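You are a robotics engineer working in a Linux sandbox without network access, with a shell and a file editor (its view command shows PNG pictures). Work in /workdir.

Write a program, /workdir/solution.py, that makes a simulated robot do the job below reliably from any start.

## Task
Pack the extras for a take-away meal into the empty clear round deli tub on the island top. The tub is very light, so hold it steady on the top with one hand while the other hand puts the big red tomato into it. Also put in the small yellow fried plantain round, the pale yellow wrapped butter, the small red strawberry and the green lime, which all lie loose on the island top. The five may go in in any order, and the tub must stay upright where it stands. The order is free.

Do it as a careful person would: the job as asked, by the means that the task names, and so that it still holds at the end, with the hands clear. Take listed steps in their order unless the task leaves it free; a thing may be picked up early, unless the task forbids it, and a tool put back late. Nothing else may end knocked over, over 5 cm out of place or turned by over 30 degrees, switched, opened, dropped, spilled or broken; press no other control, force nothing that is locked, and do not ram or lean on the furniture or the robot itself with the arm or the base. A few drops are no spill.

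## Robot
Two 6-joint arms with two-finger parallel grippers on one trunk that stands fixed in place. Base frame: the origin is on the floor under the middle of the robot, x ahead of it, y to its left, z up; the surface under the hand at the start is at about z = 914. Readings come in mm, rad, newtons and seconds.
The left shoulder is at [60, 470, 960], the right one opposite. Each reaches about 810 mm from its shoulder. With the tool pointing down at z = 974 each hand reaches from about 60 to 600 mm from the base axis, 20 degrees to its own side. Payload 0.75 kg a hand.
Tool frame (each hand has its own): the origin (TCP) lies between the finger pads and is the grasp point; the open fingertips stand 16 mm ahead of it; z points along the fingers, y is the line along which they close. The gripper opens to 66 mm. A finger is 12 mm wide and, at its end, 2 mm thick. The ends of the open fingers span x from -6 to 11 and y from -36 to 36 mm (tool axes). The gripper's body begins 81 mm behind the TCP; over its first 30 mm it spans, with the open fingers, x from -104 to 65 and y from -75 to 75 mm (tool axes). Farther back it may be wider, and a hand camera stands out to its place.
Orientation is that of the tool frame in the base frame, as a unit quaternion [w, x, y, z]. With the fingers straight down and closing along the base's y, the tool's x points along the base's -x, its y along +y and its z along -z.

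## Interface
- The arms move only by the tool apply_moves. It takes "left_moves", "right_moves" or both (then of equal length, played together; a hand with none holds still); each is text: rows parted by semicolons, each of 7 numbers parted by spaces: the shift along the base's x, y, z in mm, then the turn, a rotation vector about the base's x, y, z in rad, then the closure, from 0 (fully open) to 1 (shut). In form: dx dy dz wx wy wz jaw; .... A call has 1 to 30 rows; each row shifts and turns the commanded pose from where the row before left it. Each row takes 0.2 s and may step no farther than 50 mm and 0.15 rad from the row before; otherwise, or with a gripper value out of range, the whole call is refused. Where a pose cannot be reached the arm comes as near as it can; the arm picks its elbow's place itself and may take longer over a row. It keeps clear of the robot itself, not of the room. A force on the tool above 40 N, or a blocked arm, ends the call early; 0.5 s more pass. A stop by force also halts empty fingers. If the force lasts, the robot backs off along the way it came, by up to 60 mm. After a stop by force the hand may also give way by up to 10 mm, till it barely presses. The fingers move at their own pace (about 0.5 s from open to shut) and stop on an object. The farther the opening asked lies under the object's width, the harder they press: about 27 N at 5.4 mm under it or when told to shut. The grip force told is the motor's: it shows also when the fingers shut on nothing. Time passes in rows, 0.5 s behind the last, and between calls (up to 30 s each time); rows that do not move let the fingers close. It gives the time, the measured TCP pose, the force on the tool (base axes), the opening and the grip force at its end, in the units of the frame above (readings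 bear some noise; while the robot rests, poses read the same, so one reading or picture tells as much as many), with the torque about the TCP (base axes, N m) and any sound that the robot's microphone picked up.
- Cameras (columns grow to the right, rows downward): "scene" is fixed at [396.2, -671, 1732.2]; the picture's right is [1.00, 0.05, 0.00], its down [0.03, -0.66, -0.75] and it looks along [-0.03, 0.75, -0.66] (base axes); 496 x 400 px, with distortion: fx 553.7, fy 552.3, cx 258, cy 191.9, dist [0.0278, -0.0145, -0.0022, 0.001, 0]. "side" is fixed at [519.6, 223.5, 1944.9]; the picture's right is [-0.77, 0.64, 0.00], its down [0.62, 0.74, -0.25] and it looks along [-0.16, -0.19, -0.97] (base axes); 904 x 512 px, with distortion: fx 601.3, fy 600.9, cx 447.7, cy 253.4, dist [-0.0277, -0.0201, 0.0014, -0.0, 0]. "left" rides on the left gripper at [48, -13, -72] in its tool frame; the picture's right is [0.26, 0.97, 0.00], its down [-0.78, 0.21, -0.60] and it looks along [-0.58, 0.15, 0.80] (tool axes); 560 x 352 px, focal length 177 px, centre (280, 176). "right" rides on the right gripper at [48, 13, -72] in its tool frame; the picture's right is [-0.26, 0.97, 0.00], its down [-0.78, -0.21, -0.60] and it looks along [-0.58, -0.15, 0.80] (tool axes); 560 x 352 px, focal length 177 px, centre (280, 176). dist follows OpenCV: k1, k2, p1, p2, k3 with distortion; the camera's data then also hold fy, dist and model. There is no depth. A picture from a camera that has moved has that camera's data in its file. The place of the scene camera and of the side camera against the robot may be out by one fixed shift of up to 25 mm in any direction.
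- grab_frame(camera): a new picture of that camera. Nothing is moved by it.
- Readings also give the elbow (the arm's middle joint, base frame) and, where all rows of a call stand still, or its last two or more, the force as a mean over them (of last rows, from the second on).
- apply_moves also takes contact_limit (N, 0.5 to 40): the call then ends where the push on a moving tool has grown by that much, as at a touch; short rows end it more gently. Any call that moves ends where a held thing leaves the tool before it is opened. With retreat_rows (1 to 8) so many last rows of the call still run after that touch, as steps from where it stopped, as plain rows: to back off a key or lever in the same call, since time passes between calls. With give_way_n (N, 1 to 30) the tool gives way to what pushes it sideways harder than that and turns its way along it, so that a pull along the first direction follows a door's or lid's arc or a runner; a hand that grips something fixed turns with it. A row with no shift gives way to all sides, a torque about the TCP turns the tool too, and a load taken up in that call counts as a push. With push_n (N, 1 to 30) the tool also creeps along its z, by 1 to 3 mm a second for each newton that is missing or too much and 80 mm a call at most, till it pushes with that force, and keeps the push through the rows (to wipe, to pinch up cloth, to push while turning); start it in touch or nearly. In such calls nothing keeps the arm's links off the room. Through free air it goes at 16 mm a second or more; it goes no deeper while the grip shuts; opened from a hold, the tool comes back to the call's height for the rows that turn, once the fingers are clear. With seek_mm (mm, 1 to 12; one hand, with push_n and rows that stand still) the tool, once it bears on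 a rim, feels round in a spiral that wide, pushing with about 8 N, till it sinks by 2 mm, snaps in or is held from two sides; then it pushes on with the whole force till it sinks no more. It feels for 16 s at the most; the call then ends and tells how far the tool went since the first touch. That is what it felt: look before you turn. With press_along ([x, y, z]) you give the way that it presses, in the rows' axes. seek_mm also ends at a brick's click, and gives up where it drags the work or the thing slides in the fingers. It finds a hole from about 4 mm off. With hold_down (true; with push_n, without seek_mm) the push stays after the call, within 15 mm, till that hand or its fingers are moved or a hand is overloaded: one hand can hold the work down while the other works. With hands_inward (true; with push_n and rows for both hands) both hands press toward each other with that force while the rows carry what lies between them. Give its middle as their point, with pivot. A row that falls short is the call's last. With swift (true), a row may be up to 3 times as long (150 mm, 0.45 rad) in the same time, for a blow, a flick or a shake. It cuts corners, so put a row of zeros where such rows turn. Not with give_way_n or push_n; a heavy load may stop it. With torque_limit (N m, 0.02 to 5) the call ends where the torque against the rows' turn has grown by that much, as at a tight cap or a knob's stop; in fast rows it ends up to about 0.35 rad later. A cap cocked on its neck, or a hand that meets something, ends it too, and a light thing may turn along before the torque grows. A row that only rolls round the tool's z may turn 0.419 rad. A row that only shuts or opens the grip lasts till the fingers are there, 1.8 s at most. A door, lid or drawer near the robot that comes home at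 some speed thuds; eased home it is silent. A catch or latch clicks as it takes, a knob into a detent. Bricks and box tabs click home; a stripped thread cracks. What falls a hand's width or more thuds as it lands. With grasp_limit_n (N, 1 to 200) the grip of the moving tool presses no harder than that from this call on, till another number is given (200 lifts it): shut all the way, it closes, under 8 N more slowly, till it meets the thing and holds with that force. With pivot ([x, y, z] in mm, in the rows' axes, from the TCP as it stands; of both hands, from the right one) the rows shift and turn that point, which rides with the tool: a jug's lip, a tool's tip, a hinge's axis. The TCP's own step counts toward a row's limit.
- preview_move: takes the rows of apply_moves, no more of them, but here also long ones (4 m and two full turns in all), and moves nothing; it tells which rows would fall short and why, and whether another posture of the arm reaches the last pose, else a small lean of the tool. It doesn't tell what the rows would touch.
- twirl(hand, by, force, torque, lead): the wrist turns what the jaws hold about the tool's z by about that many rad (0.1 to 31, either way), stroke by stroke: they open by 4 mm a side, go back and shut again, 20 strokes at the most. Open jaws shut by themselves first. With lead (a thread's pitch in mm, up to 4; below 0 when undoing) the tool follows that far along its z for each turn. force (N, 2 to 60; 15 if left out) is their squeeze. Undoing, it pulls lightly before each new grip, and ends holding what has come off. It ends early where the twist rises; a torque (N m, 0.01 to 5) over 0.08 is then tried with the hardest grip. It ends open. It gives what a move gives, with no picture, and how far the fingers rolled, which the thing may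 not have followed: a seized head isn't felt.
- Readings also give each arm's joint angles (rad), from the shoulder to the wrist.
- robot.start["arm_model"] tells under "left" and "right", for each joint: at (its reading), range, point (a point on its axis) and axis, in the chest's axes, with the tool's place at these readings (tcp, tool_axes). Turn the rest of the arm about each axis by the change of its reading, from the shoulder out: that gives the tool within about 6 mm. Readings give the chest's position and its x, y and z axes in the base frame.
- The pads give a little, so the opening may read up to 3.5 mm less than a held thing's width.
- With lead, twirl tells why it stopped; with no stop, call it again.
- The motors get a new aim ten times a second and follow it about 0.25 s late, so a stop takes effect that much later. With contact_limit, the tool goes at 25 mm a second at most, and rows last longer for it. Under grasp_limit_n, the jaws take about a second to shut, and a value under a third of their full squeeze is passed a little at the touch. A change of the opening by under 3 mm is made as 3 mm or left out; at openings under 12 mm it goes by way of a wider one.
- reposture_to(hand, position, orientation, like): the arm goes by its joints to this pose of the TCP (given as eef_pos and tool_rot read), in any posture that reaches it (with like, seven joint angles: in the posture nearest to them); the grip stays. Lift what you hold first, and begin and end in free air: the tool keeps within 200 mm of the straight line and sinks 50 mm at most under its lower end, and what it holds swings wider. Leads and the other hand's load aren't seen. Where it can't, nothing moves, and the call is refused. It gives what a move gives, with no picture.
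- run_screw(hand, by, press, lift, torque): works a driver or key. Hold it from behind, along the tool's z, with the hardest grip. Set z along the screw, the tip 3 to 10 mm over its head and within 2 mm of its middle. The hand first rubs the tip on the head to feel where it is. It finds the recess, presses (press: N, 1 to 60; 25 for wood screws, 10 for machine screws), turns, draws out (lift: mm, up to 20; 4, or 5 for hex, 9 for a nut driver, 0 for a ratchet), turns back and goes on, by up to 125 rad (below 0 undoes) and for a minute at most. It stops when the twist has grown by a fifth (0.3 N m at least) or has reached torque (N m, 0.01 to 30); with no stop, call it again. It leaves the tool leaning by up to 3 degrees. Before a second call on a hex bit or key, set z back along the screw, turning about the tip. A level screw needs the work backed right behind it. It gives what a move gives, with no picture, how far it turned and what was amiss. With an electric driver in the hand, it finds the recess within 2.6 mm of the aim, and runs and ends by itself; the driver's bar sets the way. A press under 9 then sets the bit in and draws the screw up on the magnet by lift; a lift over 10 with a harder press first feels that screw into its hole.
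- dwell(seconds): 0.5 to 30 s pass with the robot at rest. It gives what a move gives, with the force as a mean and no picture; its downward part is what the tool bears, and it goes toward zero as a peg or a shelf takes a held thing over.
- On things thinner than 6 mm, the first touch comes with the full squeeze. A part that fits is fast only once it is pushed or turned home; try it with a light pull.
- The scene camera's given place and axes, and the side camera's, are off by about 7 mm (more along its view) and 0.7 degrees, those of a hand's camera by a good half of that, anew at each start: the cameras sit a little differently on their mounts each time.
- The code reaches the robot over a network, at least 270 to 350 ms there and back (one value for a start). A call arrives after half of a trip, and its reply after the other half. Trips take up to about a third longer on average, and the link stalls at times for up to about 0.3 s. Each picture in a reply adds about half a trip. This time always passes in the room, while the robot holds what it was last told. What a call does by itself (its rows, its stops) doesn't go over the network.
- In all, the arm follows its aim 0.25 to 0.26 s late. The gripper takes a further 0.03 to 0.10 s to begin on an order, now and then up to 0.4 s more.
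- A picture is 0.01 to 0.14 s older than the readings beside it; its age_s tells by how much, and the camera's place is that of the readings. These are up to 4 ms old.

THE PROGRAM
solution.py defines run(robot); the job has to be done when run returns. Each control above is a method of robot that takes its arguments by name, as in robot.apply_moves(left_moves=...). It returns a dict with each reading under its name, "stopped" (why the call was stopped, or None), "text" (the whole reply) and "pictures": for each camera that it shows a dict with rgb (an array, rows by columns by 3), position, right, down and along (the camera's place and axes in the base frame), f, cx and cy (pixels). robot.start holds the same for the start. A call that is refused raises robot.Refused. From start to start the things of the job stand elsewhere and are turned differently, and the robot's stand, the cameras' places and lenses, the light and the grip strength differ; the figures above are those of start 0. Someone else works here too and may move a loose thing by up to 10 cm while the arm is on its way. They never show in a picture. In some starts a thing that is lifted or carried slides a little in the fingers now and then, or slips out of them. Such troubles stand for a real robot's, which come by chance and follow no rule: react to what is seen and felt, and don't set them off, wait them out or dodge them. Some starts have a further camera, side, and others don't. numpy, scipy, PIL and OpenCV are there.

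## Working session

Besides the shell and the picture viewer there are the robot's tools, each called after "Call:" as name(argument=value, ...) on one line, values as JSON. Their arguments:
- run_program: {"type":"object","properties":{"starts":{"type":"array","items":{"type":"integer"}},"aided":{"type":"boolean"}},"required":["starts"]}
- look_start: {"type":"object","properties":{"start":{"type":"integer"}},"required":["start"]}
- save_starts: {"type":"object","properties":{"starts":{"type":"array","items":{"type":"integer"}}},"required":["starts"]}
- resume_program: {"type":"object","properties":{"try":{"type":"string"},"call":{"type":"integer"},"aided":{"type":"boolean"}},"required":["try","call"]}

Start 0 reads:
time_s: 0.0
left_eef_pos: [280.4, 216.9, 1179.3]
left_tool_rot: [-0.004, 0.001, 1.0, 0.004]
left_contact_force: [0.2, 0.6, 1.2]
left_torque: [-0.01, 0.06, -0.01]
left_gripper_width: 66.0
left_grasp_force: 0.1
left_joint angles: [0.855, 0.01, 0.0, 1.15, 0.0, 1.991, 0.853]
left_elbow: [100.9, 423.0, 1259.0]
right_eef_pos: [300.4, -470.3, 1158.5]
right_tool_rot: [-0.003, 0.002, 1.0, -0.001]
right_contact_force: [0.2, -0.8, 0.0]
right_torque: [-0.01, -0.03, 0.0]
right_gripper_width: 66.0
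right_grasp_force: 0.0
right_joint angles: [0.0, -0.337, 0.0, 1.583, -0.002, 1.901, 0.002]
right_elbow: [17.0, -469.9, 1263.2]
chest position: [-0.2, 0.1, 960.0]
chest axes: [[1.0, 0.0, 0.0], [0.0, 1.0, 0.0], [0.0, 0.0, 1.0]]
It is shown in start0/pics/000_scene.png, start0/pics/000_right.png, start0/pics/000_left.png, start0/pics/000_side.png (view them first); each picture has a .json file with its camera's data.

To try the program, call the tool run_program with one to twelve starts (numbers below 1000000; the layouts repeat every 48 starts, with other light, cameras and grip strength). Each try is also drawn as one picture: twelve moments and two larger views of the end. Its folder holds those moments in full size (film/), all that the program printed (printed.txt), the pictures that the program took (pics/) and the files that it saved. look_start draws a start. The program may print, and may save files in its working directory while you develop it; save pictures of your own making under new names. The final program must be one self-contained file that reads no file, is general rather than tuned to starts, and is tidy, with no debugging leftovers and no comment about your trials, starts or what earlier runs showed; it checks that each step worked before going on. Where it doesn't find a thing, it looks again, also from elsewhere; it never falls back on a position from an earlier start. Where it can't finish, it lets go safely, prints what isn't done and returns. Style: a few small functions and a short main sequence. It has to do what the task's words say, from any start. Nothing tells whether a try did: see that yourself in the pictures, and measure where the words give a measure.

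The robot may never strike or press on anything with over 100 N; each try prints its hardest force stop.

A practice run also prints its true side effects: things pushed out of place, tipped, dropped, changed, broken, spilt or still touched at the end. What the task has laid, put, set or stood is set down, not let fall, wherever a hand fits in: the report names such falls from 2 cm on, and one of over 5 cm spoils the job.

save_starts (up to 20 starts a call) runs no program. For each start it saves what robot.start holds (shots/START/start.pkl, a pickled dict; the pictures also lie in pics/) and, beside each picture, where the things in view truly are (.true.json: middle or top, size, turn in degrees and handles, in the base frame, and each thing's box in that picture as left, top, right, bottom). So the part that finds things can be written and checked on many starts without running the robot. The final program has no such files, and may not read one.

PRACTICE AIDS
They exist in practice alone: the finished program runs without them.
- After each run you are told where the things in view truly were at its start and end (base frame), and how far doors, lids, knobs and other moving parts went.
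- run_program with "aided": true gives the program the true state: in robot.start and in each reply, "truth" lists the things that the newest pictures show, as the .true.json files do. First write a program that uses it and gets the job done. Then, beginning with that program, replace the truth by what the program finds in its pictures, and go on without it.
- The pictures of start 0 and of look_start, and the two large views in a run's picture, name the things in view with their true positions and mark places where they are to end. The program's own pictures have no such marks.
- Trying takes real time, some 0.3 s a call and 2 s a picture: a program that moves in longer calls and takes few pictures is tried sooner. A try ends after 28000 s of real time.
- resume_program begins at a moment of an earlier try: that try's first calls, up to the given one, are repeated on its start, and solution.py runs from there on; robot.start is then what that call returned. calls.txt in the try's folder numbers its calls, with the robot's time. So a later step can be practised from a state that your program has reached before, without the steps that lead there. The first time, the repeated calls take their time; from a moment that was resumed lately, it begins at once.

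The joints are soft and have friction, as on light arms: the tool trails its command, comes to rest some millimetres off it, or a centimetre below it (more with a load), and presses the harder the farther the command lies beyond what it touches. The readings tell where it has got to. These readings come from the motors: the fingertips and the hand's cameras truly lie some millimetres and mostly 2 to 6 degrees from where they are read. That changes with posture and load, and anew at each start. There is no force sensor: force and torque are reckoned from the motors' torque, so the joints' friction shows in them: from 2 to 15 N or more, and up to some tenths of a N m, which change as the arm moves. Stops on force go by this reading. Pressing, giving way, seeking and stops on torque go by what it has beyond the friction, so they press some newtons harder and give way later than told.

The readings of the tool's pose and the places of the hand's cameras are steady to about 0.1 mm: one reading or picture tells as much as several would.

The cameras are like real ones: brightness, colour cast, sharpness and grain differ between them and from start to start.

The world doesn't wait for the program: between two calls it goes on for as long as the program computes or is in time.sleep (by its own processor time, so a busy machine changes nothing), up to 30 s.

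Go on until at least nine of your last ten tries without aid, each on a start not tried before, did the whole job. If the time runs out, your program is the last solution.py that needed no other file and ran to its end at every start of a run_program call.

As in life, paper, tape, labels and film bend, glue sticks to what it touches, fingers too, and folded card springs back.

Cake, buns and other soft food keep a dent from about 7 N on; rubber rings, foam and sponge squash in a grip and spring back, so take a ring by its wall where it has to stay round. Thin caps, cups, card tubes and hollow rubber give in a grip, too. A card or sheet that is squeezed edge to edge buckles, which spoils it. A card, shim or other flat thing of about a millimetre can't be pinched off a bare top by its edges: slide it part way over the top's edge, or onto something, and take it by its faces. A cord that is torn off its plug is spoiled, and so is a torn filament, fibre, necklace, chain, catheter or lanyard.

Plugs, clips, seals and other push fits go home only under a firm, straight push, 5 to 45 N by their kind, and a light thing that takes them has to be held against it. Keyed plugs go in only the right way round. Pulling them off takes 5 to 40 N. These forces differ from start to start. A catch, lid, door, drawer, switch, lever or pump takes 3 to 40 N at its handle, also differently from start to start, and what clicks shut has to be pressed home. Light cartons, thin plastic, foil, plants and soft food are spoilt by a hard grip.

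```bash
cd /workdir; ls -laR . | head -50; cat start0/pics/*.json; nproc; free -g; python3 -c "import sys,numpy,scipy,cv2;print(sys.version,numpy.__version__,scipy.__version__,cv2.__version__)"
```

```text
.:
total 16
drwxr-xr-x  4 agent agent 4096 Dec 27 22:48 .
drwxr-xr-x 22 root  root  4096 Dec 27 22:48 ..
drwxr-xr-x  2 agent agent 4096 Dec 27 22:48 pics
drwxr-xr-x  3 agent agent 4096 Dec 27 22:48 start0

./pics:
total 8
drwxr-xr-x 2 agent agent 4096 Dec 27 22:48 .
drwxr-xr-x 4 agent agent 4096 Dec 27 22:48 ..

./start0:
total 12
drwxr-xr-x 3 agent agent 4096 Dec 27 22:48 .
drwxr-xr-x 4 agent agent 4096 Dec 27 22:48 ..
drwxr-xr-x 2 agent agent 4096 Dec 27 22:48 pics

./start0/pics:
total 1732
drwxr-xr-x 2 agent agent   4096 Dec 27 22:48 .
drwxr-xr-x 3 agent agent   4096 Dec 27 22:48 ..
-rw-r--r-- 1 agent agent    195 Jan  1  1970 000_left.json
-rw-r--r-- 1 agent agent 319683 Jan  1  1970 000_left.png
-rw-r--r-- 1 agent agent    196 Jan  1  1970 000_right.json
-rw-r--r-- 1 agent agent 324242 Jan  1  1970 000_right.png
-rw-r--r-- 1 agent agent    271 Jan  1  1970 000_scene.json
-rw-r--r-- 1 agent agent 331432 Jan  1  1970 000_scene.png
-rw-r--r-- 1 agent agent    273 Jan  1  1970 000_side.json
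-rw-r--r-- 1 agent agent 765215 Jan  1  1970 000_side.png
{"position": [231.6, 203.8, 1252.0], "right": [-0.2554, 0.9668, 0.0097], "down": [0.7802, 0.2001, 0.5926], "along": [0.5709, 0.159, -0.8055], "f": 176.6, "cx": 280.0, "cy": 176.0, "age_s": 0.042}{"position": [253.0, -457.6, 1231.2], "right": [0.2585, 0.966, -0.0034], "down": [0.7792, -0.2064, 0.5918], "along": [0.571, -0.1557, -0.806], "f": 176.6, "cx": 280.0, "cy": 176.0, "age_s": 0.015}{"position": [396.2, -671.0, 1732.2], "right": [0.999, 0.0451, 0.0], "down": [0.0297, -0.6573, -0.7531], "along": [-0.034, 0.7523, -0.658], "f": 553.7, "cx": 258.0, "cy": 191.9, "fy": 552.3, "dist": [0.0278, -0.0145, -0.0022, 0.001, 0], "model": "radial", "age_s": 0.046}{"position": [519.6, 223.5, 1944.9], "right": [-0.7687, 0.6396, 0.0], "down": [0.6194, 0.7444, -0.2494], "along": [-0.1595, -0.1917, -0.9684], "f": 601.3, "cx": 447.7, "cy": 253.4, "fy": 600.9, "dist": [-0.0277, -0.0201, 0.0014, -0.0, 0], "model": "radial", "age_s": 0.084}2
               total        used        free      shared  buff/cache   available
Mem:               3           0           3           0           0           3
Swap:              0           0           0
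3.13.15 (main, Aug  5 2026, 12:25:43) [GCC 15.3.0] 2.3.5 1.16.1 4.12.0
```

View /workdir/start0/pics/000_scene.png

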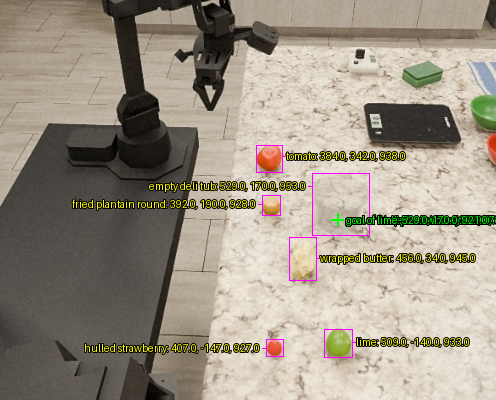

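View /workdir/start0/pics/000_side.png

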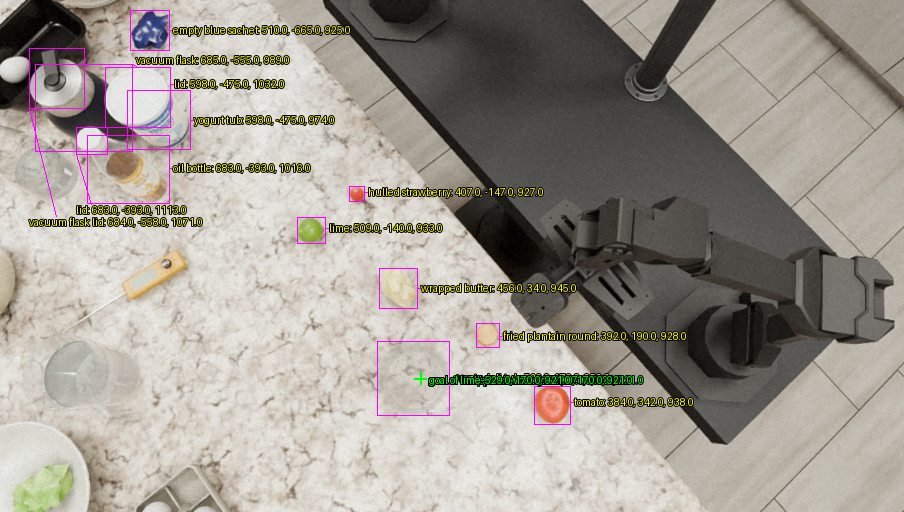

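View /workdir/start0/pics/000_left.png

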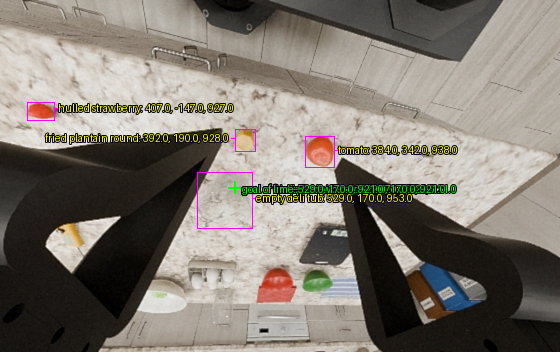

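View /workdir/start0/pics/000_right.png

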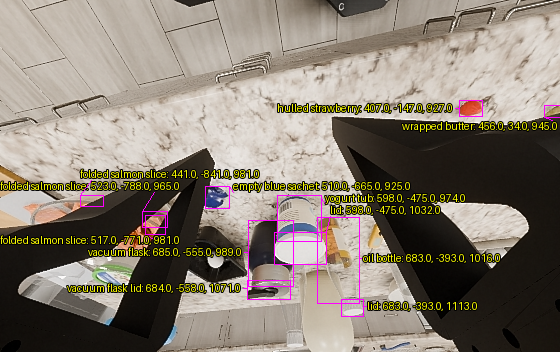

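Call:
save_starts(starts=[0,1,2,3,4,5,6,7,8,9,10,11,12,13,14,15,16,17,18,19])

```text
shots/0: start.pkl, pics/000_scene.true.json, pics/000_right.true.json, pics/000_left.true.json, pics/000_side.true.json
shots/1: start.pkl, pics/000_scene.true.json, pics/000_right.true.json, pics/000_left.true.json, pics/000_side.true.json
shots/2: start.pkl, pics/000_scene.true.json, pics/000_right.true.json, pics/000_left.true.json, pics/000_side.true.json
shots/3: start.pkl, pics/000_scene.true.json, pics/000_right.true.json, pics/000_left.true.json, pics/000_side.true.json
shots/4: start.pkl, pics/000_scene.true.json, pics/000_right.true.json, pics/000_left.true.json, pics/000_side.true.json
shots/5: start.pkl, pics/000_scene.true.json, pics/000_right.true.json, pics/000_left.true.json, pics/000_side.true.json
shots/6: start.pkl, pics/000_scene.true.json, pics/000_right.true.json, pics/000_left.true.json, pics/000_side.true.json
shots/7: start.pkl, pics/000_scene.true.json, pics/000_right.true.json, pics/000_left.true.json, pics/000_side.true.json
shots/8: start.pkl, pics/000_scene.true.json, pics/000_right.true.json, pics/000_left.true.json, pics/000_side.true.json
shots/9: start.pkl, pics/000_scene.true.json, pics/000_right.true.json, pics/000_left.true.json, pics/000_side.true.json
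shots/10: start.pkl, pics/000_scene.true.json, pics/000_right.true.json, pics/000_left.true.json, pics/000_side.true.json
shots/11: start.pkl, pics/000_scene.true.json, pics/000_right.true.json, pics/000_left.true.json, pics/000_side.true.json
shots/12: start.pkl, pics/000_scene.true.json, pics/000_right.true.json, pics/000_left.true.json, pics/000_side.true.json
shots/13: start.pkl, pics/000_scene.true.json, pics/000_right.true.json, pics/000_left.true.json, pics/000_side.true.json
shots/14: start.pkl, pics/000_scene.true.json, pics/000_right.true.json, pics/000_left.true.json, pics/000_side.true.json
shots/15: start.pkl, pics/000_scene.true.json, pics/000_right.true.json, pics/000_left.true.json, pics/000_side.true.json
shots/16: start.pkl, pics/000_scene.true.json, pics/000_right.true.json, pics/000_left.true.json, pics/000_side.true.json
shots/17: start.pkl, pics/000_scene.true.json, pics/000_right.true.json, pics/000_left.true.json, pics/000_side.true.json
shots/18: start.pkl, pics/000_scene.true.json, pics/000_right.true.json, pics/000_left.true.json, pics/000_side.true.json
shots/19: start.pkl, pics/000_scene.true.json, pics/000_right.true.json, pics/000_left.true.json, pics/000_side.true.json
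```

```bash
cd /workdir; ls shots/0 shots/0/pics; cat shots/0/pics/000_scene.true.json; echo; python3 -c "
import pickle
s=pickle.load(open('shots/0/start.pkl','rb'))
for k,v in s.items():
    if k=='pictures':
        for c,p in v.items(): print(c,{a:(b if a!='rgb' else b.shape) for a,b in p.items()})
    else: print(k,repr(v))
"
```

```text
shots/0:
pics
start.pkl

shots/0/pics:
000_left.json
000_left.png
000_left.true.json
000_right.json
000_right.png
000_right.true.json
000_scene.json
000_scene.png
000_scene.true.json
000_side.json
000_side.png
000_side.true.json
{"time_s": 0.0, "things": [{"name": "empty deli tub", "centre": [529.0, 170.0, 953.0], "size": [112.0, 112.0, 78.0], "yaw": 136.0, "tilt": 0, "foot_top_z": [914.0, 992.0], "box": [312, 173, 369, 235]}, {"name": "tomato", "centre": [384.0, 342.0, 938.0], "size": [60.0, 58.0, 51.0], "yaw": 67.0, "tilt": 7, "foot_top_z": [908.0, 968.0], "box": [256, 145, 282, 172]}, {"name": "fried plantain round", "centre": [392.0, 190.0, 928.0], "size": [38.0, 38.0, 28.0], "yaw": -23.0, "tilt": 0, "foot_top_z": [914.0, 942.0], "box": [262, 195, 280, 215]}, {"name": "wrapped butter", "centre": [456.0, 34.0, 945.0], "size": [75.0, 50.0, 62.0], "yaw": 88.0, "tilt": 0, "foot_top_z": [914.0, 976.0], "box": [289, 237, 316, 280]}, {"name": "hulled strawberry", "centre": [407.0, -147.0, 927.0], "size": [27.0, 27.0, 27.0], "yaw": -29.0, "tilt": 0, "foot_top_z": [914.0, 941.0], "box": [266, 339, 283, 356]}, {"name": "lime", "centre": [509.0, -140.0, 933.0], "size": [45.0, 53.0, 45.0], "yaw": -121.0, "tilt": 40, "foot_top_z": [895.0, 971.0], "box": [324, 329, 352, 357]}, {"name": "lid", "centre": [598.0, -475.0, 1032.0], "size": [106.0, 106.0, 10.0], "yaw": 180.0, "tilt": 0, "foot_top_z": [1027.0, 1037.0]}, {"name": "yogurt tub", "centre":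 [598.0, -475.0, 974.0], "size": [98.0, 98.0, 119.0], "yaw": 180.0, "tilt": 0, "foot_top_z": [914.0, 1033.0]}, {"name": "empty blue sachet", "centre": [510.0, -665.0, 925.0], "size": [85.0, 70.0, 22.0], "yaw": -150.0, "tilt": 0, "foot_top_z": [914.0, 936.0]}, {"name": "lid", "centre": [683.0, -393.0, 1113.0], "size": [37.0, 37.0, 16.0], "yaw": -170.0, "tilt": 0, "foot_top_z": [1105.0, 1121.0]}, {"name": "vacuum flask lid", "centre": [684.0, -558.0, 1071.0], "size": [86.0, 93.0, 30.0], "yaw": 155.0, "tilt": 0, "foot_top_z": [1056.0, 1086.0]}, {"name": "folded salmon slice", "centre": [517.0, -771.0, 981.0], "size": [59.0, 48.0, 20.0], "yaw": 85.0, "tilt": 17, "foot_top_z": [961.0, 1002.0]}, {"name": "oil bottle", "centre": [683.0, -393.0, 1016.0], "size": [60.0, 60.0, 204.0], "yaw": -170.0, "tilt": 0, "foot_top_z": [914.0, 1118.0]}, {"name": "vacuum flask", "centre": [685.0, -555.0, 989.0], "size": [116.0, 116.0, 150.0], "yaw": 155.0, "tilt": 0, "foot_top_z": [914.0, 1064.0]}, {"name": "folded salmon slice", "centre": [523.0, -788.0, 965.0], "size": [53.0, 48.0, 20.0], "yaw": 116.0, "tilt": 9, "foot_top_z": [951.0, 980.0]}, {"name": "folded salmon slice", "centre": [441.0, -841.0, 981.0], "size": [53.0, 48.0, 20.0], "yaw": 164.0, "tilt": 30, "foot_top_z": [956.0, 1007.0]}]}
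stopped None
text 'time_s: 0.0\nleft_eef_pos: [280.4, 216.9, 1179.3]\nleft_tool_rot: [-0.004, 0.001, 1.0, 0.004]\nleft_contact_force: [0.2, 0.6, 1.2]\nleft_torque: [-0.01, 0.06, -0.01]\nleft_gripper_width: 66.0\nleft_grasp_force: 0.1\nleft_joint angles: [0.855, 0.01, 0.0, 1.15, 0.0, 1.991, 0.853]\nleft_elbow: [100.9, 423.0, 1259.0]\nright_eef_pos: [300.4, -470.3, 1158.5]\nright_tool_rot: [-0.003, 0.002, 1.0, -0.001]\nright_contact_force: [0.2, -0.8, 0.0]\nright_torque: [-0.01, -0.03, 0.0]\nright_gripper_width: 66.0\nright_grasp_force: 0.0\nright_joint angles: [0.0, -0.337, 0.0, 1.583, -0.002, 1.901, 0.002]\nright_elbow: [17.0, -469.9, 1263.2]\nchest position: [-0.2, 0.1, 960.0]\nchest axes: [[1.0, 0.0, 0.0], [0.0, 1.0, 0.0], [0.0, 0.0, 1.0]]'
time_s 0.0
left_eef_pos [280.4, 216.9, 1179.3]
left_tool_rot [-0.004, 0.001, 1.0, 0.004]
left_contact_force [0.2, 0.6, 1.2]
left_torque [-0.01, 0.06, -0.01]
left_gripper_width 66.0
left_grasp_force 0.1
left_joint angles [0.855, 0.01, 0.0, 1.15, 0.0, 1.991, 0.853]
left_elbow [100.9, 423.0, 1259.0]
right_eef_pos [300.4, -470.3, 1158.5]
right_tool_rot [-0.003, 0.002, 1.0, -0.001]
right_contact_force [0.2, -0.8, 0.0]
right_torque [-0.01, -0.03, 0.0]
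right_gripper_width 66.0
right_grasp_force 0.0
right_joint angles [0.0, -0.337, 0.0, 1.583, -0.002, 1.901, 0.002]
right_elbow [17.0, -469.9, 1263.2]
chest position [-0.2, 0.1, 960.0]
chest axes [[1.0, 0.0, 0.0], [0.0, 1.0, 0.0], [0.0, 0.0, 1.0]]
scene {'position': array([ 396.2, -671. , 1732.2]), 'right': array([0.999 , 0.0451, 0.    ]), 'down': array([ 0.0297, -0.6573, -0.7531]), 'along': array([-0.034 ,  0.7523, -0.658 ]), 'f': 553.7, 'cx': 258.0, 'cy': 191.9, 'fy': 552.3, 'dist': array([ 0.0278, -0.0145, -0.0022,  0.001 ,  0.    ]), 'model': 'radial', 'age_s': 0.046, 'rgb': (400, 496, 3)}
right {'position': array([ 253. , -457.6, 1231.2]), 'right': array([ 0.2585,  0.966 , -0.0034]), 'down': array([ 0.7792, -0.2064,  0.5918]), 'along': array([ 0.571 , -0.1557, -0.806 ]), 'f': 176.6, 'cx': 280.0, 'cy': 176.0, 'age_s': 0.015, 'rgb': (352, 560, 3)}
left {'position': array([ 231.6,  203.8, 1252. ]), 'right': array([-0.2554,  0.9668,  0.0097]), 'down': array([0.7802, 0.2001, 0.5926]), 'along': array([ 0.5709,  0.159 , -0.8055]), 'f': 176.6, 'cx': 280.0, 'cy': 176.0, 'age_s': 0.042, 'rgb': (352, 560, 3)}
side {'position': array([ 519.6,  223.5, 1944.9]), 'right': array([-0.7687,  0.6396,  0.    ]), 'down': array([ 0.6194,  0.7444, -0.2494]), 'along': array([-0.1595, -0.1917, -0.9684]), 'f': 601.3, 'cx': 447.7, 'cy': 253.4, 'fy': 600.9, 'dist': array([-0.0277, -0.0201,  0.0014, -0.    ,  0.    ]), 'model': 'radial', 'age_s': 0.084, 'rgb': (512, 904, 3)}
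arm_model {'left': {'at': [0.85469, 0.01047, 0.0, 1.15035, -0.00035, 1.99212, 0.85277], 'range': [[-3.05433, 3.05433], [-1.81514, 1.22173], [0.0, 0.0], [0.03491, 3.10669], [-3.05433, 3.05433], [-1.8326, 2.19911], [-3.05433, 3.05433]], 'point': [[60.0, 470.0, -48.0], [60.0, 470.0, 0.0], [60.0, 470.0, 0.0], [101.2, 422.7, 299.4], [221.6, 284.4, 379.1], [281.8, 215.2, 418.9], [281.0, 216.1, 314.2]], 'axis': [[0.0, 0.0, -1.0], [0.7543, 0.6565, 0.0], [0.0, 0.0, 0.0], [0.7543, 0.6565, 0.0], [-0.6021, 0.6918, -0.3986], [0.7542, 0.6566, 0.0004], [0.0072, -0.0088, 0.9999]], 'slides': [False, False, False, False, False, False, False], 'tcp': [280.4, 216.9, 219.2], 'tool_axes': [[-1.0, 0.0009, 0.0064], [0.001, 1.0, 0.0088], [-0.0064, 0.0088, -0.9999]]}, 'right': {'at': [0.00035, -0.33632, 0.0, 1.58336, -0.00122, 1.90101, 0.00244], 'range': [[-3.05433, 3.05433], [-1.81514, 1.22173], [0.0, 0.0], [0.03491, 3.10669], [-3.05433, 3.05433], [-1.8326, 2.19911], [-3.05433, 3.05433]], 'point': [[60.0, -470.0, -48.1], [60.0, -470.0, 0.0], [60.0, -470.0, 0.0], [17.2, -470.0, 302.8], [206.8, -470.0, 366.5], [301.6, -469.9, 398.3], [300.9, -470.1, 293.6]], 'axis': [[0.0, 0.0, 1.0], [-0.0003, 1.0, 0.0], [0.0, 0.0, 0.0], [-0.0003, 1.0, 0.0], [0.948, 0.0003, 0.3183], [0.0001, 1.0, -0.0012], [-0.0063, -0.0012, -1.0]], 'slides': [False, False, False, False, False, False, False], 'tcp': [300.4, -470.2, 198.6], 'tool_axes': [[-1.0, 0.0033, 0.0055], [0.0033, 1.0, -0.0013], [-0.0055, -0.0012, -1.0]]}}
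```

```bash
cd /workdir; mkdir -p dev; cat > dev/common.py <<'E'
import pickle, json, numpy as np, cv2, os, glob
def load(s):
    st=pickle.load(open(f'/workdir/shots/{s}/start.pkl','rb'))
    tr=json.load(open(f'/workdir/shots/{s}/pics/000_scene.true.json'))['things']
    return st,tr
def starts():
    return sorted(int(os.path.basename(d)) for d in glob.glob('/workdir/shots/*'))
E
cat > dev/a.py <<'E'
from common import *
for s in starts():
    st,tr=load(s)
    print('==',s,list(st['pictures']),st['left_eef_pos'],st['right_eef_pos'],st['chest position'], st['pictures']['scene']['position'],st['pictures']['scene']['rgb'].shape, st['pictures'].get('side',{}).get('position'), st['pictures']['left']['f'],st['pictures']['left']['rgb'].shape)
    for t in tr[:6]: print('   ',t['name'],t['centre'],t['size'],t['yaw'],t['tilt'],t['foot_top_z'],'box' in t)
    print('   others:',[(t['name'],t['centre'][:2]) for t in tr[6:] if t['centre'][0]<700 and abs(t['centre'][1])<600])
E
cd dev; python3 a.py
```

```text
== 0 ['scene', 'right', 'left', 'side'] [280.4, 216.9, 1179.3] [300.4, -470.3, 1158.5] [-0.2, 0.1, 960.0] [ 396.2 -671.  1732.2] (400, 496, 3) [ 519.6  223.5 1944.9] 176.6 (352, 560, 3)
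    empty deli tub [529.0, 170.0, 953.0] [112.0, 112.0, 78.0] 136.0 0 [914.0, 992.0] True
    tomato [384.0, 342.0, 938.0] [60.0, 58.0, 51.0] 67.0 7 [908.0, 968.0] True
    fried plantain round [392.0, 190.0, 928.0] [38.0, 38.0, 28.0] -23.0 0 [914.0, 942.0] True
    wrapped butter [456.0, 34.0, 945.0] [75.0, 50.0, 62.0] 88.0 0 [914.0, 976.0] True
    hulled strawberry [407.0, -147.0, 927.0] [27.0, 27.0, 27.0] -29.0 0 [914.0, 941.0] True
    lime [509.0, -140.0, 933.0] [45.0, 53.0, 45.0] -121.0 40 [895.0, 971.0] True
   others: [('lid', [598.0, -475.0]), ('yogurt tub', [598.0, -475.0]), ('lid', [683.0, -393.0]), ('vacuum flask lid', [684.0, -558.0]), ('oil bottle', [683.0, -393.0]), ('vacuum flask', [685.0, -555.0])]
== 1 ['scene', 'right', 'left', 'side'] [300.3, 469.9, 1175.0] [281.2, -215.4, 1179.5] [-0.0, -0.0, 960.0] [ 738.   307.2 1829.5] (400, 496, 3) [ 518.9 -341.3 2260. ] 176.6 (352, 560, 3)
    empty deli tub [472.0, -65.0, 953.0] [112.0, 112.0, 78.0] 175.0 0 [914.0, 992.0] True
    tomato [315.0, 51.0, 938.0] [60.0, 58.0, 51.0] -172.0 7 [908.0, 968.0] True
    fried plantain round [282.0, -89.0, 928.0] [38.0, 38.0, 28.0] -50.0 0 [914.0, 942.0] True
    wrapped butter [397.0, -216.0, 945.0] [75.0, 50.0, 62.0] 178.0 0 [914.0, 976.0] True
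    hulled strawberry [535.0, -286.0, 927.0] [27.0, 27.0, 27.0] 160.0 0 [914.0, 941.0] True
    lime [351.0, -339.0, 933.0] [45.0, 53.0, 45.0] 9.0 40 [895.0, 971.0] True
   others: [('kitchen scale tare button', [594.0, 405.0]), ('lid', [633.0, -443.0]), ('lid', [548.0, -525.0])]
== 2 ['scene', 'right', 'left', 'side'] [302.6, 185.5, 1178.8] [266.3, -116.4, 1178.5] [-0.1, -0.1, 959.8] [ 683.1  351.5 1752. ] (400, 496, 3) [ 728.9  -66.1 2173.6] 176.6 (352, 560, 3)
    empty deli tub [444.0, 72.0, 953.0] [112.0, 112.0, 78.0] 37.0 0 [914.0, 992.0] True
    tomato [374.0, 337.0, 938.0] [60.0, 58.0, 51.0] -173.0 7 [908.0, 968.0] True
    fried plantain round [292.0, 125.0, 928.0] [38.0, 38.0, 28.0] 158.0 0 [914.0, 942.0] True
    wrapped butter [343.0, -70.0, 945.0] [75.0, 50.0, 62.0] -46.0 0 [914.0, 976.0] True
    hulled strawberry [544.0, -149.0, 927.0] [27.0, 27.0, 27.0] 125.0 0 [914.0, 941.0] True
    lime [465.0, -211.0, 933.0] [45.0, 53.0, 45.0] 51.0 40 [895.0, 971.0] True
   others: [('lid', [633.0, -343.0]), ('lunch box drawer', [423.0, 85.0]), ('lid', [548.0, -425.0])]
== 3 ['scene', 'right', 'left', 'side'] [260.9, 128.5, 1179.0] [269.0, -108.8, 1179.1] [-0.1, -0.1, 960.0] [ 296.4  434.9 1777. ] (400, 496, 3) [ 656.5  -49.9 2243.2] 176.6 (352, 560, 3)
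    empty deli tub [510.0, 131.0, 953.0] [112.0, 112.0, 78.0] -134.0 0 [914.0, 992.0] True
    tomato [342.0, 245.0, 938.0] [60.0, 58.0, 51.0] 150.0 7 [908.0, 968.0] True
    fried plantain round [368.0, 31.0, 928.0] [38.0, 38.0, 28.0] 30.0 0 [914.0, 942.0] True
    wrapped butter [501.0, -34.0, 945.0] [75.0, 50.0, 62.0] -83.0 0 [914.0, 976.0] True
    hulled strawberry [567.0, -121.0, 927.0] [27.0, 27.0, 27.0] -97.0 0 [914.0, 941.0] True
    lime [427.0, -341.0, 933.0] [45.0, 53.0, 45.0] 134.0 40 [895.0, 971.0] True
   others: []
== 4 ['scene', 'right', 'left', 'side'] [300.7, 469.3, 1176.8] [278.6, -218.8, 1179.9] [0.2, -0.0, 960.0] [ 949.6 -392.3 1647.4] (400, 496, 3) [ 553.3   99.6 2018.8] 176.6 (352, 560, 3)
    empty deli tub [454.0, 56.0, 953.0] [112.0, 112.0, 78.0] -161.0 0 [914.0, 992.0] True
    tomato [309.0, 83.0, 938.0] [60.0, 58.0, 51.0] 108.0 7 [908.0, 968.0] True
    fried plantain round [339.0, -72.0, 928.0] [38.0, 38.0, 28.0] 15.0 0 [914.0, 942.0] True
    wrapped butter [297.0, -230.0, 945.0] [75.0, 50.0, 62.0] 57.0 0 [914.0, 976.0] True
    hulled strawberry [474.0, -418.0, 927.0] [27.0, 27.0, 27.0] 144.0 0 [914.0, 941.0] True
    lime [418.0, -252.0, 933.0] [45.0, 53.0, 45.0] -125.0 40 [895.0, 971.0] True
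   others: [('kitchen scale tare button', [594.0, 255.0]), ('lunch box drawer', [423.0, -165.0])]
== 5 ['scene', 'right', 'left', 'side'] [300.7, 470.0, 1176.8] [294.0, -198.1, 1179.6] [-0.1, -0.0, 959.9] [1053.9  -53.6 1662.4] (400, 496, 3) [ 250.9 -124.2 2000.7] 176.6 (352, 560, 3)
    empty deli tub [491.0, 82.0, 953.0] [112.0, 112.0, 78.0] 127.0 0 [914.0, 992.0] True
    tomato [348.0, 14.0, 938.0] [60.0, 58.0, 51.0] 40.0 7 [908.0, 968.0] True
    fried plantain round [466.0, -61.0, 928.0] [38.0, 38.0, 28.0] 38.0 0 [914.0, 942.0] True
    wrapped butter [436.0, -146.0, 945.0] [75.0, 50.0, 62.0] 77.0 0 [914.0, 976.0] True
    hulled strawberry [603.0, -221.0, 927.0] [27.0, 27.0, 27.0] 82.0 0 [914.0, 941.0] True
    lime [325.0, -381.0, 933.0] [45.0, 53.0, 45.0] 58.0 40 [895.0, 971.0] True
   others: [('kitchen scale tare button', [594.0, 355.0])]
== 6 ['scene', 'right', 'left', 'side'] [300.0, 470.7, 1176.3] [302.6, -184.6, 1179.2] [-0.2, 0.1, 960.0] [1017.3  192.  1600.1] (400, 496, 3) [ 392.3  215.4 1948.2] 176.6 (352, 560, 3)
    empty deli tub [518.0, 3.0, 953.0] [112.0, 112.0, 78.0] -60.0 0 [914.0, 992.0] True
    tomato [501.0, 150.0, 938.0] [60.0, 58.0, 51.0] 100.0 7 [908.0, 968.0] True
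    fried plantain round [329.0, -104.0, 928.0] [38.0, 38.0, 28.0] -15.0 0 [914.0, 942.0] True
    wrapped butter [412.0, -161.0, 945.0] [75.0, 50.0, 62.0] 8.0 0 [914.0, 976.0] True
    hulled strawberry [508.0, -173.0, 927.0] [27.0, 27.0, 27.0] -89.0 0 [914.0, 941.0] True
    lime [344.0, -273.0, 933.0] [45.0, 53.0, 45.0] 4.0 40 [895.0, 971.0] True
   others: [('kitchen scale tare button', [644.0, 405.0])]
== 7 ['scene', 'right', 'left', 'side'] [300.6, 470.1, 1174.7] [275.8, -221.9, 1180.0] [-0.0, 0.1, 960.0] [ 684.7 -452.5 1807.6] (400, 496, 3) [ 457.7  283.4 1970.5] 176.6 (352, 560, 3)
    empty deli tub [529.0, -35.0, 953.0] [112.0, 112.0, 78.0] -169.0 0 [914.0, 992.0] True
    tomato [375.0, 58.0, 938.0] [60.0, 58.0, 51.0] 90.0 7 [908.0, 968.0] True
    fried plantain round [322.0, -114.0, 928.0] [38.0, 38.0, 28.0] -49.0 0 [914.0, 942.0] True
    wrapped butter [403.0, -176.0, 945.0] [75.0, 50.0, 62.0] -8.0 0 [914.0, 976.0] True
    hulled strawberry [667.0, -239.0, 927.0] [27.0, 27.0, 27.0] 49.0 0 [914.0, 941.0] True
    lime [432.0, -375.0, 933.0] [45.0, 53.0, 45.0] 140.0 40 [895.0, 971.0] True
   others: [('kitchen scale tare button', [644.0, 405.0])]
== 8 ['scene', 'right', 'left', 'side'] [300.6, 469.8, 1173.7] [304.1, -181.6, 1179.2] [0.0, 0.0, 959.8] [ 726.4  591.5 1719.2] (400, 496, 3) [ 743.9  -15.2 1912. ] 176.6 (352, 560, 3)
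    empty deli tub [518.0, 38.0, 953.0] [112.0, 112.0, 78.0] 122.0 0 [914.0, 992.0] True
    tomato [425.0, 186.0, 938.0] [60.0, 58.0, 51.0] 141.0 7 [908.0, 968.0] True
    fried plantain round [399.0, -55.0, 928.0] [38.0, 38.0, 28.0] -70.0 0 [914.0, 942.0] True
    wrapped butter [474.0, -172.0, 945.0] [75.0, 50.0, 62.0] 54.0 0 [914.0, 976.0] True
    hulled strawberry [640.0, -236.0, 927.0] [27.0, 27.0, 27.0] -99.0 0 [914.0, 941.0] True
    lime [392.0, -313.0, 933.0] [45.0, 53.0, 45.0] -39.0 40 [895.0, 971.0] True
   others: [('lunch box drawer', [473.0, -115.0])]
== 9 ['scene', 'right', 'left', 'side'] [300.6, 470.0, 1176.6] [258.0, -133.0, 1179.0] [0.0, 0.1, 959.9] [ 942.4  794.1 1912.7] (400, 496, 3) [ 575.7  203.2 1964.1] 176.6 (352, 560, 3)
    empty deli tub [515.0, 90.0, 953.0] [112.0, 112.0, 78.0] -3.0 0 [914.0, 992.0] True
    tomato [416.0, 319.0, 938.0] [60.0, 58.0, 51.0] -175.0 7 [908.0, 968.0] True
    fried plantain round [355.0, 54.0, 928.0] [38.0, 38.0, 28.0] 155.0 0 [914.0, 942.0] True
    wrapped butter [335.0, -175.0, 945.0] [75.0, 50.0, 62.0] 18.0 0 [914.0, 976.0] True
    hulled strawberry [623.0, -32.0, 927.0] [27.0, 27.0, 27.0] 165.0 0 [914.0, 941.0] True
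    lime [524.0, -332.0, 933.0] [45.0, 53.0, 45.0] 121.0 40 [895.0, 971.0] True
   others: []
== 10 ['scene', 'right', 'left', 'side'] [304.3, 181.8, 1179.4] [300.5, -469.9, 1158.6] [-0.0, -0.2, 960.0] [1043.3 -599.6 1918.1] (400, 496, 3) [ 320.3  130.4 1973.6] 176.6 (352, 560, 3)
    empty deli tub [479.0, 118.0, 953.0] [112.0, 112.0, 78.0] -144.0 0 [914.0, 992.0] True
    tomato [327.0, 327.0, 938.0] [60.0, 58.0, 51.0] 14.0 7 [908.0, 968.0] True
    fried plantain round [288.0, 36.0, 928.0] [38.0, 38.0, 28.0] 172.0 0 [914.0, 942.0] True
    wrapped butter [322.0, -115.0, 945.0] [75.0, 50.0, 62.0] -173.0 0 [914.0, 976.0] True
    hulled strawberry [454.0, 8.0, 927.0] [27.0, 27.0, 27.0] 21.0 0 [914.0, 941.0] True
    lime [345.0, -291.0, 933.0] [45.0, 53.0, 45.0] -116.0 40 [895.0, 971.0] True
   others: [('lid', [548.0, -475.0]), ('yogurt tub', [548.0, -475.0]), ('lid', [633.0, -393.0]), ('vacuum flask lid', [634.0, -558.0]), ('oil bottle', [633.0, -393.0]), ('vacuum flask', [635.0, -555.0])]
== 11 ['scene', 'right', 'left', 'side'] [300.4, 469.6, 1176.9] [257.3, -134.4, 1179.0] [0.1, -0.1, 960.0] [ 813.5  812.7 1915.4] (400, 496, 3) [ 728.6  295.2 2218.1] 176.6 (352, 560, 3)
    empty deli tub [494.0, -28.0, 953.0] [112.0, 112.0, 78.0] 7.0 0 [914.0, 992.0] True
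    tomato [448.0, 167.0, 938.0] [60.0, 58.0, 51.0] -176.0 7 [908.0, 968.0] True
    fried plantain round [324.0, 81.0, 928.0] [38.0, 38.0, 28.0] -147.0 0 [914.0, 942.0] True
    wrapped butter [279.0, -122.0, 945.0] [75.0, 50.0, 62.0] 20.0 0 [914.0, 976.0] True
    hulled strawberry [524.0, -223.0, 927.0] [27.0, 27.0, 27.0] 53.0 0 [914.0, 941.0] True
    lime [337.0, -275.0, 933.0] [45.0, 53.0, 45.0] 1.0 40 [895.0, 971.0] True
   others: [('kitchen scale tare button', [594.0, 405.0])]
== 12 ['scene', 'right', 'left', 'side'] [300.5, 469.5, 1174.3] [267.5, -113.2, 1178.9] [0.0, -0.1, 960.0] [ 819.9  928.  1797.3] (400, 496, 3) [ 634.3  -31.7 1888.1] 176.6 (352, 560, 3)
    empty deli tub [492.0, 109.0, 953.0] [112.0, 112.0, 78.0] -143.0 0 [914.0, 992.0] True
    tomato [358.0, 154.0, 938.0] [60.0, 58.0, 51.0] -84.0 7 [908.0, 968.0] True
    fried plantain round [314.0, -69.0, 928.0] [38.0, 38.0, 28.0] 138.0 0 [914.0, 942.0] True
    wrapped butter [449.0, -36.0, 945.0] [75.0, 50.0, 62.0] -10.0 0 [914.0, 976.0] True
    hulled strawberry [585.0, -139.0, 927.0] [27.0, 27.0, 27.0] 76.0 0 [914.0, 941.0] True
    lime [356.0, -257.0, 933.0] [45.0, 53.0, 45.0] -64.0 40 [895.0, 971.0] True
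   others: [('kitchen scale tare button', [594.0, 455.0])]
== 13 ['scene', 'right', 'left', 'side'] [300.5, 469.8, 1158.4] [279.6, -218.3, 1202.9] [-0.1, 0.1, 960.0] [ 999.4   49.5 1755.4] (400, 496, 3) [ 201.2   50.3 2006.8] 176.6 (352, 560, 3)
    empty deli tub [501.0, -42.0, 953.0] [112.0, 112.0, 78.0] -105.0 0 [914.0, 992.0] True
    tomato [512.0, 158.0, 938.0] [60.0, 58.0, 51.0] 88.0 7 [908.0, 968.0] True
    fried plantain round [372.0, 8.0, 928.0] [38.0, 38.0, 28.0] -149.0 0 [914.0, 942.0] True
    wrapped butter [347.0, -218.0, 945.0] [75.0, 50.0, 62.0] -117.0 0 [914.0, 976.0] True
    hulled strawberry [606.0, -181.0, 927.0] [27.0, 27.0, 27.0] 172.0 0 [914.0, 941.0] True
    lime [499.0, -376.0, 933.0] [45.0, 53.0, 45.0] 3.0 40 [895.0, 971.0] True
   others: [('kitchen scale tare button', [644.0, 305.0])]
== 14 ['scene', 'right', 'left', 'side'] [269.5, 107.0, 1179.1] [300.5, -470.5, 1158.7] [-0.0, 0.0, 959.9] [1278.5 -524.4 1734.5] (400, 496, 3) [ 503.1 -343.4 2302.6] 176.6 (352, 560, 3)
    empty deli tub [488.0, 81.0, 953.0] [112.0, 112.0, 78.0] -13.0 0 [914.0, 992.0] True
    tomato [393.0, 323.0, 938.0] [60.0, 58.0, 51.0] -29.0 7 [908.0, 968.0] True
    fried plantain round [333.0, 160.0, 928.0] [38.0, 38.0, 28.0] -102.0 0 [914.0, 942.0] True
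    wrapped butter [316.0, -148.0, 945.0] [75.0, 50.0, 62.0] 41.0 0 [914.0, 976.0] True
    hulled strawberry [570.0, -25.0, 927.0] [27.0, 27.0, 27.0] 170.0 0 [914.0, 941.0] True
    lime [306.0, -277.0, 933.0] [45.0, 53.0, 45.0] -110.0 40 [895.0, 971.0] True
   others: [('lid', [548.0, -475.0]), ('yogurt tub', [548.0, -475.0]), ('lid', [633.0, -393.0]), ('vacuum flask lid', [634.0, -558.0]), ('oil bottle', [633.0, -393.0]), ('vacuum flask', [635.0, -555.0])]
== 15 ['scene', 'right', 'left', 'side'] [272.0, 101.6, 1178.5] [288.5, -205.7, 1179.3] [-0.1, 0.0, 959.9] [ 663.   513.6 1541.3] (400, 496, 3) [ 387.9  -76.3 1895.1] 176.6 (352, 560, 3)
    empty deli tub [465.0, 122.0, 953.0] [112.0, 112.0, 78.0] -33.0 0 [914.0, 992.0] True
    tomato [316.0, 62.0, 938.0] [60.0, 58.0, 51.0] 0.0 7 [908.0, 968.0] True
    fried plantain round [342.0, -20.0, 928.0] [38.0, 38.0, 28.0] -102.0 0 [914.0, 942.0] True
    wrapped butter [353.0, -181.0, 945.0] [75.0, 50.0, 62.0] -57.0 0 [914.0, 976.0] True
    hulled strawberry [467.0, -252.0, 927.0] [27.0, 27.0, 27.0] 166.0 0 [914.0, 941.0] True
    lime [455.0, -182.0, 933.0] [45.0, 53.0, 45.0] -174.0 40 [895.0, 971.0] True
   others: [('lid', [633.0, -443.0]), ('lid', [548.0, -525.0])]
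== 16 ['scene', 'right', 'left', 'side'] [300.7, 469.5, 1176.6] [295.6, -195.8, 1179.5] [0.0, 0.1, 960.0] [1128.5   97.5 1553. ] (400, 496, 3) [ 439.   -54.7 2013.8] 176.6 (352, 560, 3)
    empty deli tub [489.0, 71.0, 953.0] [112.0, 112.0, 78.0] -77.0 0 [914.0, 992.0] True
    tomato [404.0, 216.0, 938.0] [60.0, 58.0, 51.0] 159.0 7 [908.0, 968.0] True
    fried plantain round [282.0, -33.0, 928.0] [38.0, 38.0, 28.0] -20.0 0 [914.0, 942.0] True
    wrapped butter [429.0, -108.0, 945.0] [75.0, 50.0, 62.0] -19.0 0 [914.0, 976.0] True
    hulled strawberry [613.0, -276.0, 927.0] [27.0, 27.0, 27.0] -32.0 0 [914.0, 941.0] True
    lime [285.0, -288.0, 933.0] [45.0, 53.0, 45.0] -132.0 40 [895.0, 971.0] True
   others: [('kitchen scale tare button', [594.0, 355.0])]
== 17 ['scene', 'right', 'left', 'side'] [284.3, 211.5, 1179.1] [300.5, -470.0, 1158.1] [0.1, 0.1, 960.0] [ 929.5 -229.5 1714.2] (400, 496, 3) [ 500.5  202.7 1927.8] 176.6 (352, 560, 3)
    empty deli tub [465.0, 191.0, 953.0] [112.0, 112.0, 78.0] 124.0 0 [914.0, 992.0] True
    tomato [323.0, 314.0, 938.0] [60.0, 58.0, 51.0] 120.0 7 [908.0, 968.0] True
    fried plantain round [295.0, 71.0, 928.0] [38.0, 38.0, 28.0] 63.0 0 [914.0, 942.0] True
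    wrapped butter [439.0, -51.0, 945.0] [75.0, 50.0, 62.0] 164.0 0 [914.0, 976.0] True
    hulled strawberry [583.0, 67.0, 927.0] [27.0, 27.0, 27.0] -162.0 0 [914.0, 941.0] True
    lime [444.0, -187.0, 933.0] [45.0, 53.0, 45.0] -5.0 40 [895.0, 971.0] True
   others: [('lid', [548.0, -375.0]), ('empty blue sachet', [460.0, -565.0]), ('yogurt tub', [548.0, -375.0]), ('vacuum flask lid', [634.0, -458.0])]
== 18 ['scene', 'right', 'left', 'side'] [300.4, 470.4, 1177.8] [292.0, -200.5, 1180.1] [0.1, -0.0, 960.0] [ 885.  -433.5 1563.2] (400, 496, 3) [ 703.6  -26.4 2275.4] 176.6 (352, 560, 3)
    empty deli tub [472.0, 101.0, 953.0] [112.0, 112.0, 78.0] 50.0 0 [914.0, 992.0] True
    tomato [328.0, 22.0, 938.0] [60.0, 58.0, 51.0] -158.0 7 [908.0, 968.0] True
    fried plantain round [336.0, -81.0, 928.0] [38.0, 38.0, 28.0] -43.0 0 [914.0, 942.0] True
    wrapped butter [405.0, -182.0, 945.0] [75.0, 50.0, 62.0] 173.0 0 [914.0, 976.0] True
    hulled strawberry [586.0, -226.0, 927.0] [27.0, 27.0, 27.0] -16.0 0 [914.0, 941.0] True
    lime [290.0, -334.0, 933.0] [45.0, 53.0, 45.0] 103.0 40 [895.0, 971.0] True
   others: [('kitchen scale tare button', [594.0, 355.0])]
== 19 ['scene', 'right', 'left', 'side'] [281.0, 215.2, 1180.1] [300.6, -470.5, 1158.6] [-0.1, 0.2, 959.9] [1001.1 -350.  1599.5] (400, 496, 3) [ 549.8   14.3 2016. ] 176.6 (352, 560, 3)
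    empty deli tub [454.0, 124.0, 953.0] [112.0, 112.0, 78.0] -66.0 0 [914.0, 992.0] True
    tomato [405.0, 409.0, 938.0] [60.0, 58.0, 51.0] -30.0 7 [908.0, 968.0] True
    fried plantain round [266.0, 242.0, 928.0] [38.0, 38.0, 28.0] 51.0 0 [914.0, 942.0] True
    wrapped butter [302.0, -50.0, 945.0] [75.0, 50.0, 62.0] -35.0 0 [914.0, 976.0] True
    hulled strawberry [498.0, -164.0, 927.0] [27.0, 27.0, 27.0] -73.0 0 [914.0, 941.0] True
    lime [399.0, -195.0, 933.0] [45.0, 53.0, 45.0] 30.0 40 [895.0, 971.0] True
   others: [('lid', [548.0, -425.0]), ('yogurt tub', [548.0, -425.0]), ('vacuum flask lid', [634.0, -508.0]), ('lid', [633.0, -343.0]), ('vacuum flask', [635.0, -505.0])]
```

Call:
save_starts(starts=[20,21,22,23,24,25,26,27,28,29,30,31,32,33,34,35,36,37,38,39])

```text
shots/20: start.pkl, pics/000_scene.true.json, pics/000_right.true.json, pics/000_left.true.json, pics/000_side.true.json
shots/21: start.pkl, pics/000_scene.true.json, pics/000_right.true.json, pics/000_left.true.json, pics/000_side.true.json
shots/22: start.pkl, pics/000_scene.true.json, pics/000_right.true.json, pics/000_left.true.json, pics/000_side.true.json
shots/23: start.pkl, pics/000_scene.true.json, pics/000_right.true.json, pics/000_left.true.json, pics/000_side.true.json
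shots/24: start.pkl, pics/000_scene.true.json, pics/000_right.true.json, pics/000_left.true.json, pics/000_side.true.json
shots/25: start.pkl, pics/000_scene.true.json, pics/000_right.true.json, pics/000_left.true.json, pics/000_side.true.json
shots/26: start.pkl, pics/000_scene.true.json, pics/000_right.true.json, pics/000_left.true.json, pics/000_side.true.json
shots/27: start.pkl, pics/000_scene.true.json, pics/000_right.true.json, pics/000_left.true.json, pics/000_side.true.json
shots/28: start.pkl, pics/000_scene.true.json, pics/000_right.true.json, pics/000_left.true.json, pics/000_side.true.json
shots/29: start.pkl, pics/000_scene.true.json, pics/000_right.true.json, pics/000_left.true.json, pics/000_side.true.json
shots/30: start.pkl, pics/000_scene.true.json, pics/000_right.true.json, pics/000_left.true.json, pics/000_side.true.json
shots/31: start.pkl, pics/000_scene.true.json, pics/000_right.true.json, pics/000_left.true.json, pics/000_side.true.json
shots/32: start.pkl, pics/000_scene.true.json, pics/000_right.true.json, pics/000_left.true.json, pics/000_side.true.json
shots/33: start.pkl, pics/000_scene.true.json, pics/000_right.true.json, pics/000_left.true.json, pics/000_side.true.json
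shots/34: start.pkl, pics/000_scene.true.json, pics/000_right.true.json, pics/000_left.true.json, pics/000_side.true.json
shots/35: start.pkl, pics/000_scene.true.json, pics/000_right.true.json, pics/000_left.true.json, pics/000_side.true.json
shots/36: start.pkl, pics/000_scene.true.json, pics/000_right.true.json, pics/000_left.true.json, pics/000_side.true.json
shots/37: start.pkl, pics/000_scene.true.json, pics/000_right.true.json, pics/000_left.true.json, pics/000_side.true.json
shots/38: start.pkl, pics/000_scene.true.json, pics/000_right.true.json, pics/000_left.true.json, pics/000_side.true.json
shots/39: start.pkl, pics/000_scene.true.json, pics/000_right.true.json, pics/000_left.true.json, pics/000_side.true.json
```

Call:
save_starts(starts=[40,41,42,43,44,45,46,47,48,49,50,51,52,53,54,55,56,57,58,59])

```text
shots/40: start.pkl, pics/000_scene.true.json, pics/000_right.true.json, pics/000_left.true.json, pics/000_side.true.json
shots/41: start.pkl, pics/000_scene.true.json, pics/000_right.true.json, pics/000_left.true.json, pics/000_side.true.json
shots/42: start.pkl, pics/000_scene.true.json, pics/000_right.true.json, pics/000_left.true.json, pics/000_side.true.json
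shots/43: start.pkl, pics/000_scene.true.json, pics/000_right.true.json, pics/000_left.true.json, pics/000_side.true.json
shots/44: start.pkl, pics/000_scene.true.json, pics/000_right.true.json, pics/000_left.true.json, pics/000_side.true.json
shots/45: start.pkl, pics/000_scene.true.json, pics/000_right.true.json, pics/000_left.true.json, pics/000_side.true.json
shots/46: start.pkl, pics/000_scene.true.json, pics/000_right.true.json, pics/000_left.true.json, pics/000_side.true.json
shots/47: start.pkl, pics/000_scene.true.json, pics/000_right.true.json, pics/000_left.true.json, pics/000_side.true.json
shots/48: start.pkl, pics/000_scene.true.json, pics/000_right.true.json, pics/000_left.true.json, pics/000_side.true.json
shots/49: start.pkl, pics/000_scene.true.json, pics/000_right.true.json, pics/000_left.true.json, pics/000_side.true.json
shots/50: start.pkl, pics/000_scene.true.json, pics/000_right.true.json, pics/000_left.true.json, pics/000_side.true.json
shots/51: start.pkl, pics/000_scene.true.json, pics/000_right.true.json, pics/000_left.true.json, pics/000_side.true.json
shots/52: start.pkl, pics/000_scene.true.json, pics/000_right.true.json, pics/000_left.true.json, pics/000_side.true.json
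shots/53: start.pkl, pics/000_scene.true.json, pics/000_right.true.json, pics/000_left.true.json, pics/000_side.true.json
shots/54: start.pkl, pics/000_scene.true.json, pics/000_right.true.json, pics/000_left.true.json, pics/000_side.true.json
shots/55: start.pkl, pics/000_scene.true.json, pics/000_right.true.json, pics/000_left.true.json, pics/000_side.true.json
shots/56: start.pkl, pics/000_scene.true.json, pics/000_right.true.json, pics/000_left.true.json, pics/000_side.true.json
shots/57: start.pkl, pics/000_scene.true.json, pics/000_right.true.json, pics/000_left.true.json, pics/000_side.true.json
shots/58: start.pkl, pics/000_scene.true.json, pics/000_right.true.json, pics/000_left.true.json, pics/000_side.true.json
shots/59: start.pkl, pics/000_scene.true.json, pics/000_right.true.json, pics/000_left.true.json, pics/000_side.true.json
```

```bash
cd /workdir/dev; cat > m.py <<'E'
from common import *
import sys
cam=sys.argv[1]; ss=[int(a) for a in sys.argv[3:]]; nc=int(sys.argv[2])
ims=[]
for s in ss:
    st,tr=load(s)
    if cam not in st['pictures']: continue
    im=st['pictures'][cam]['rgb'][:,:,::-1].copy()
    cv2.putText(im,str(s),(5,20),0,0.7,(255,0,255),2); ims.append(im)
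while len(ims)%nc: ims.append(ims[0]*0)
cv2.imwrite('/tmp/m.png',np.vstack([np.hstack(ims[i:i+nc]) for i in range(0,len(ims),nc)]))
E
python3 m.py scene 4 0 1 2 3 4 5 6 7 8 9 10 11
```

```text
(no output)
```

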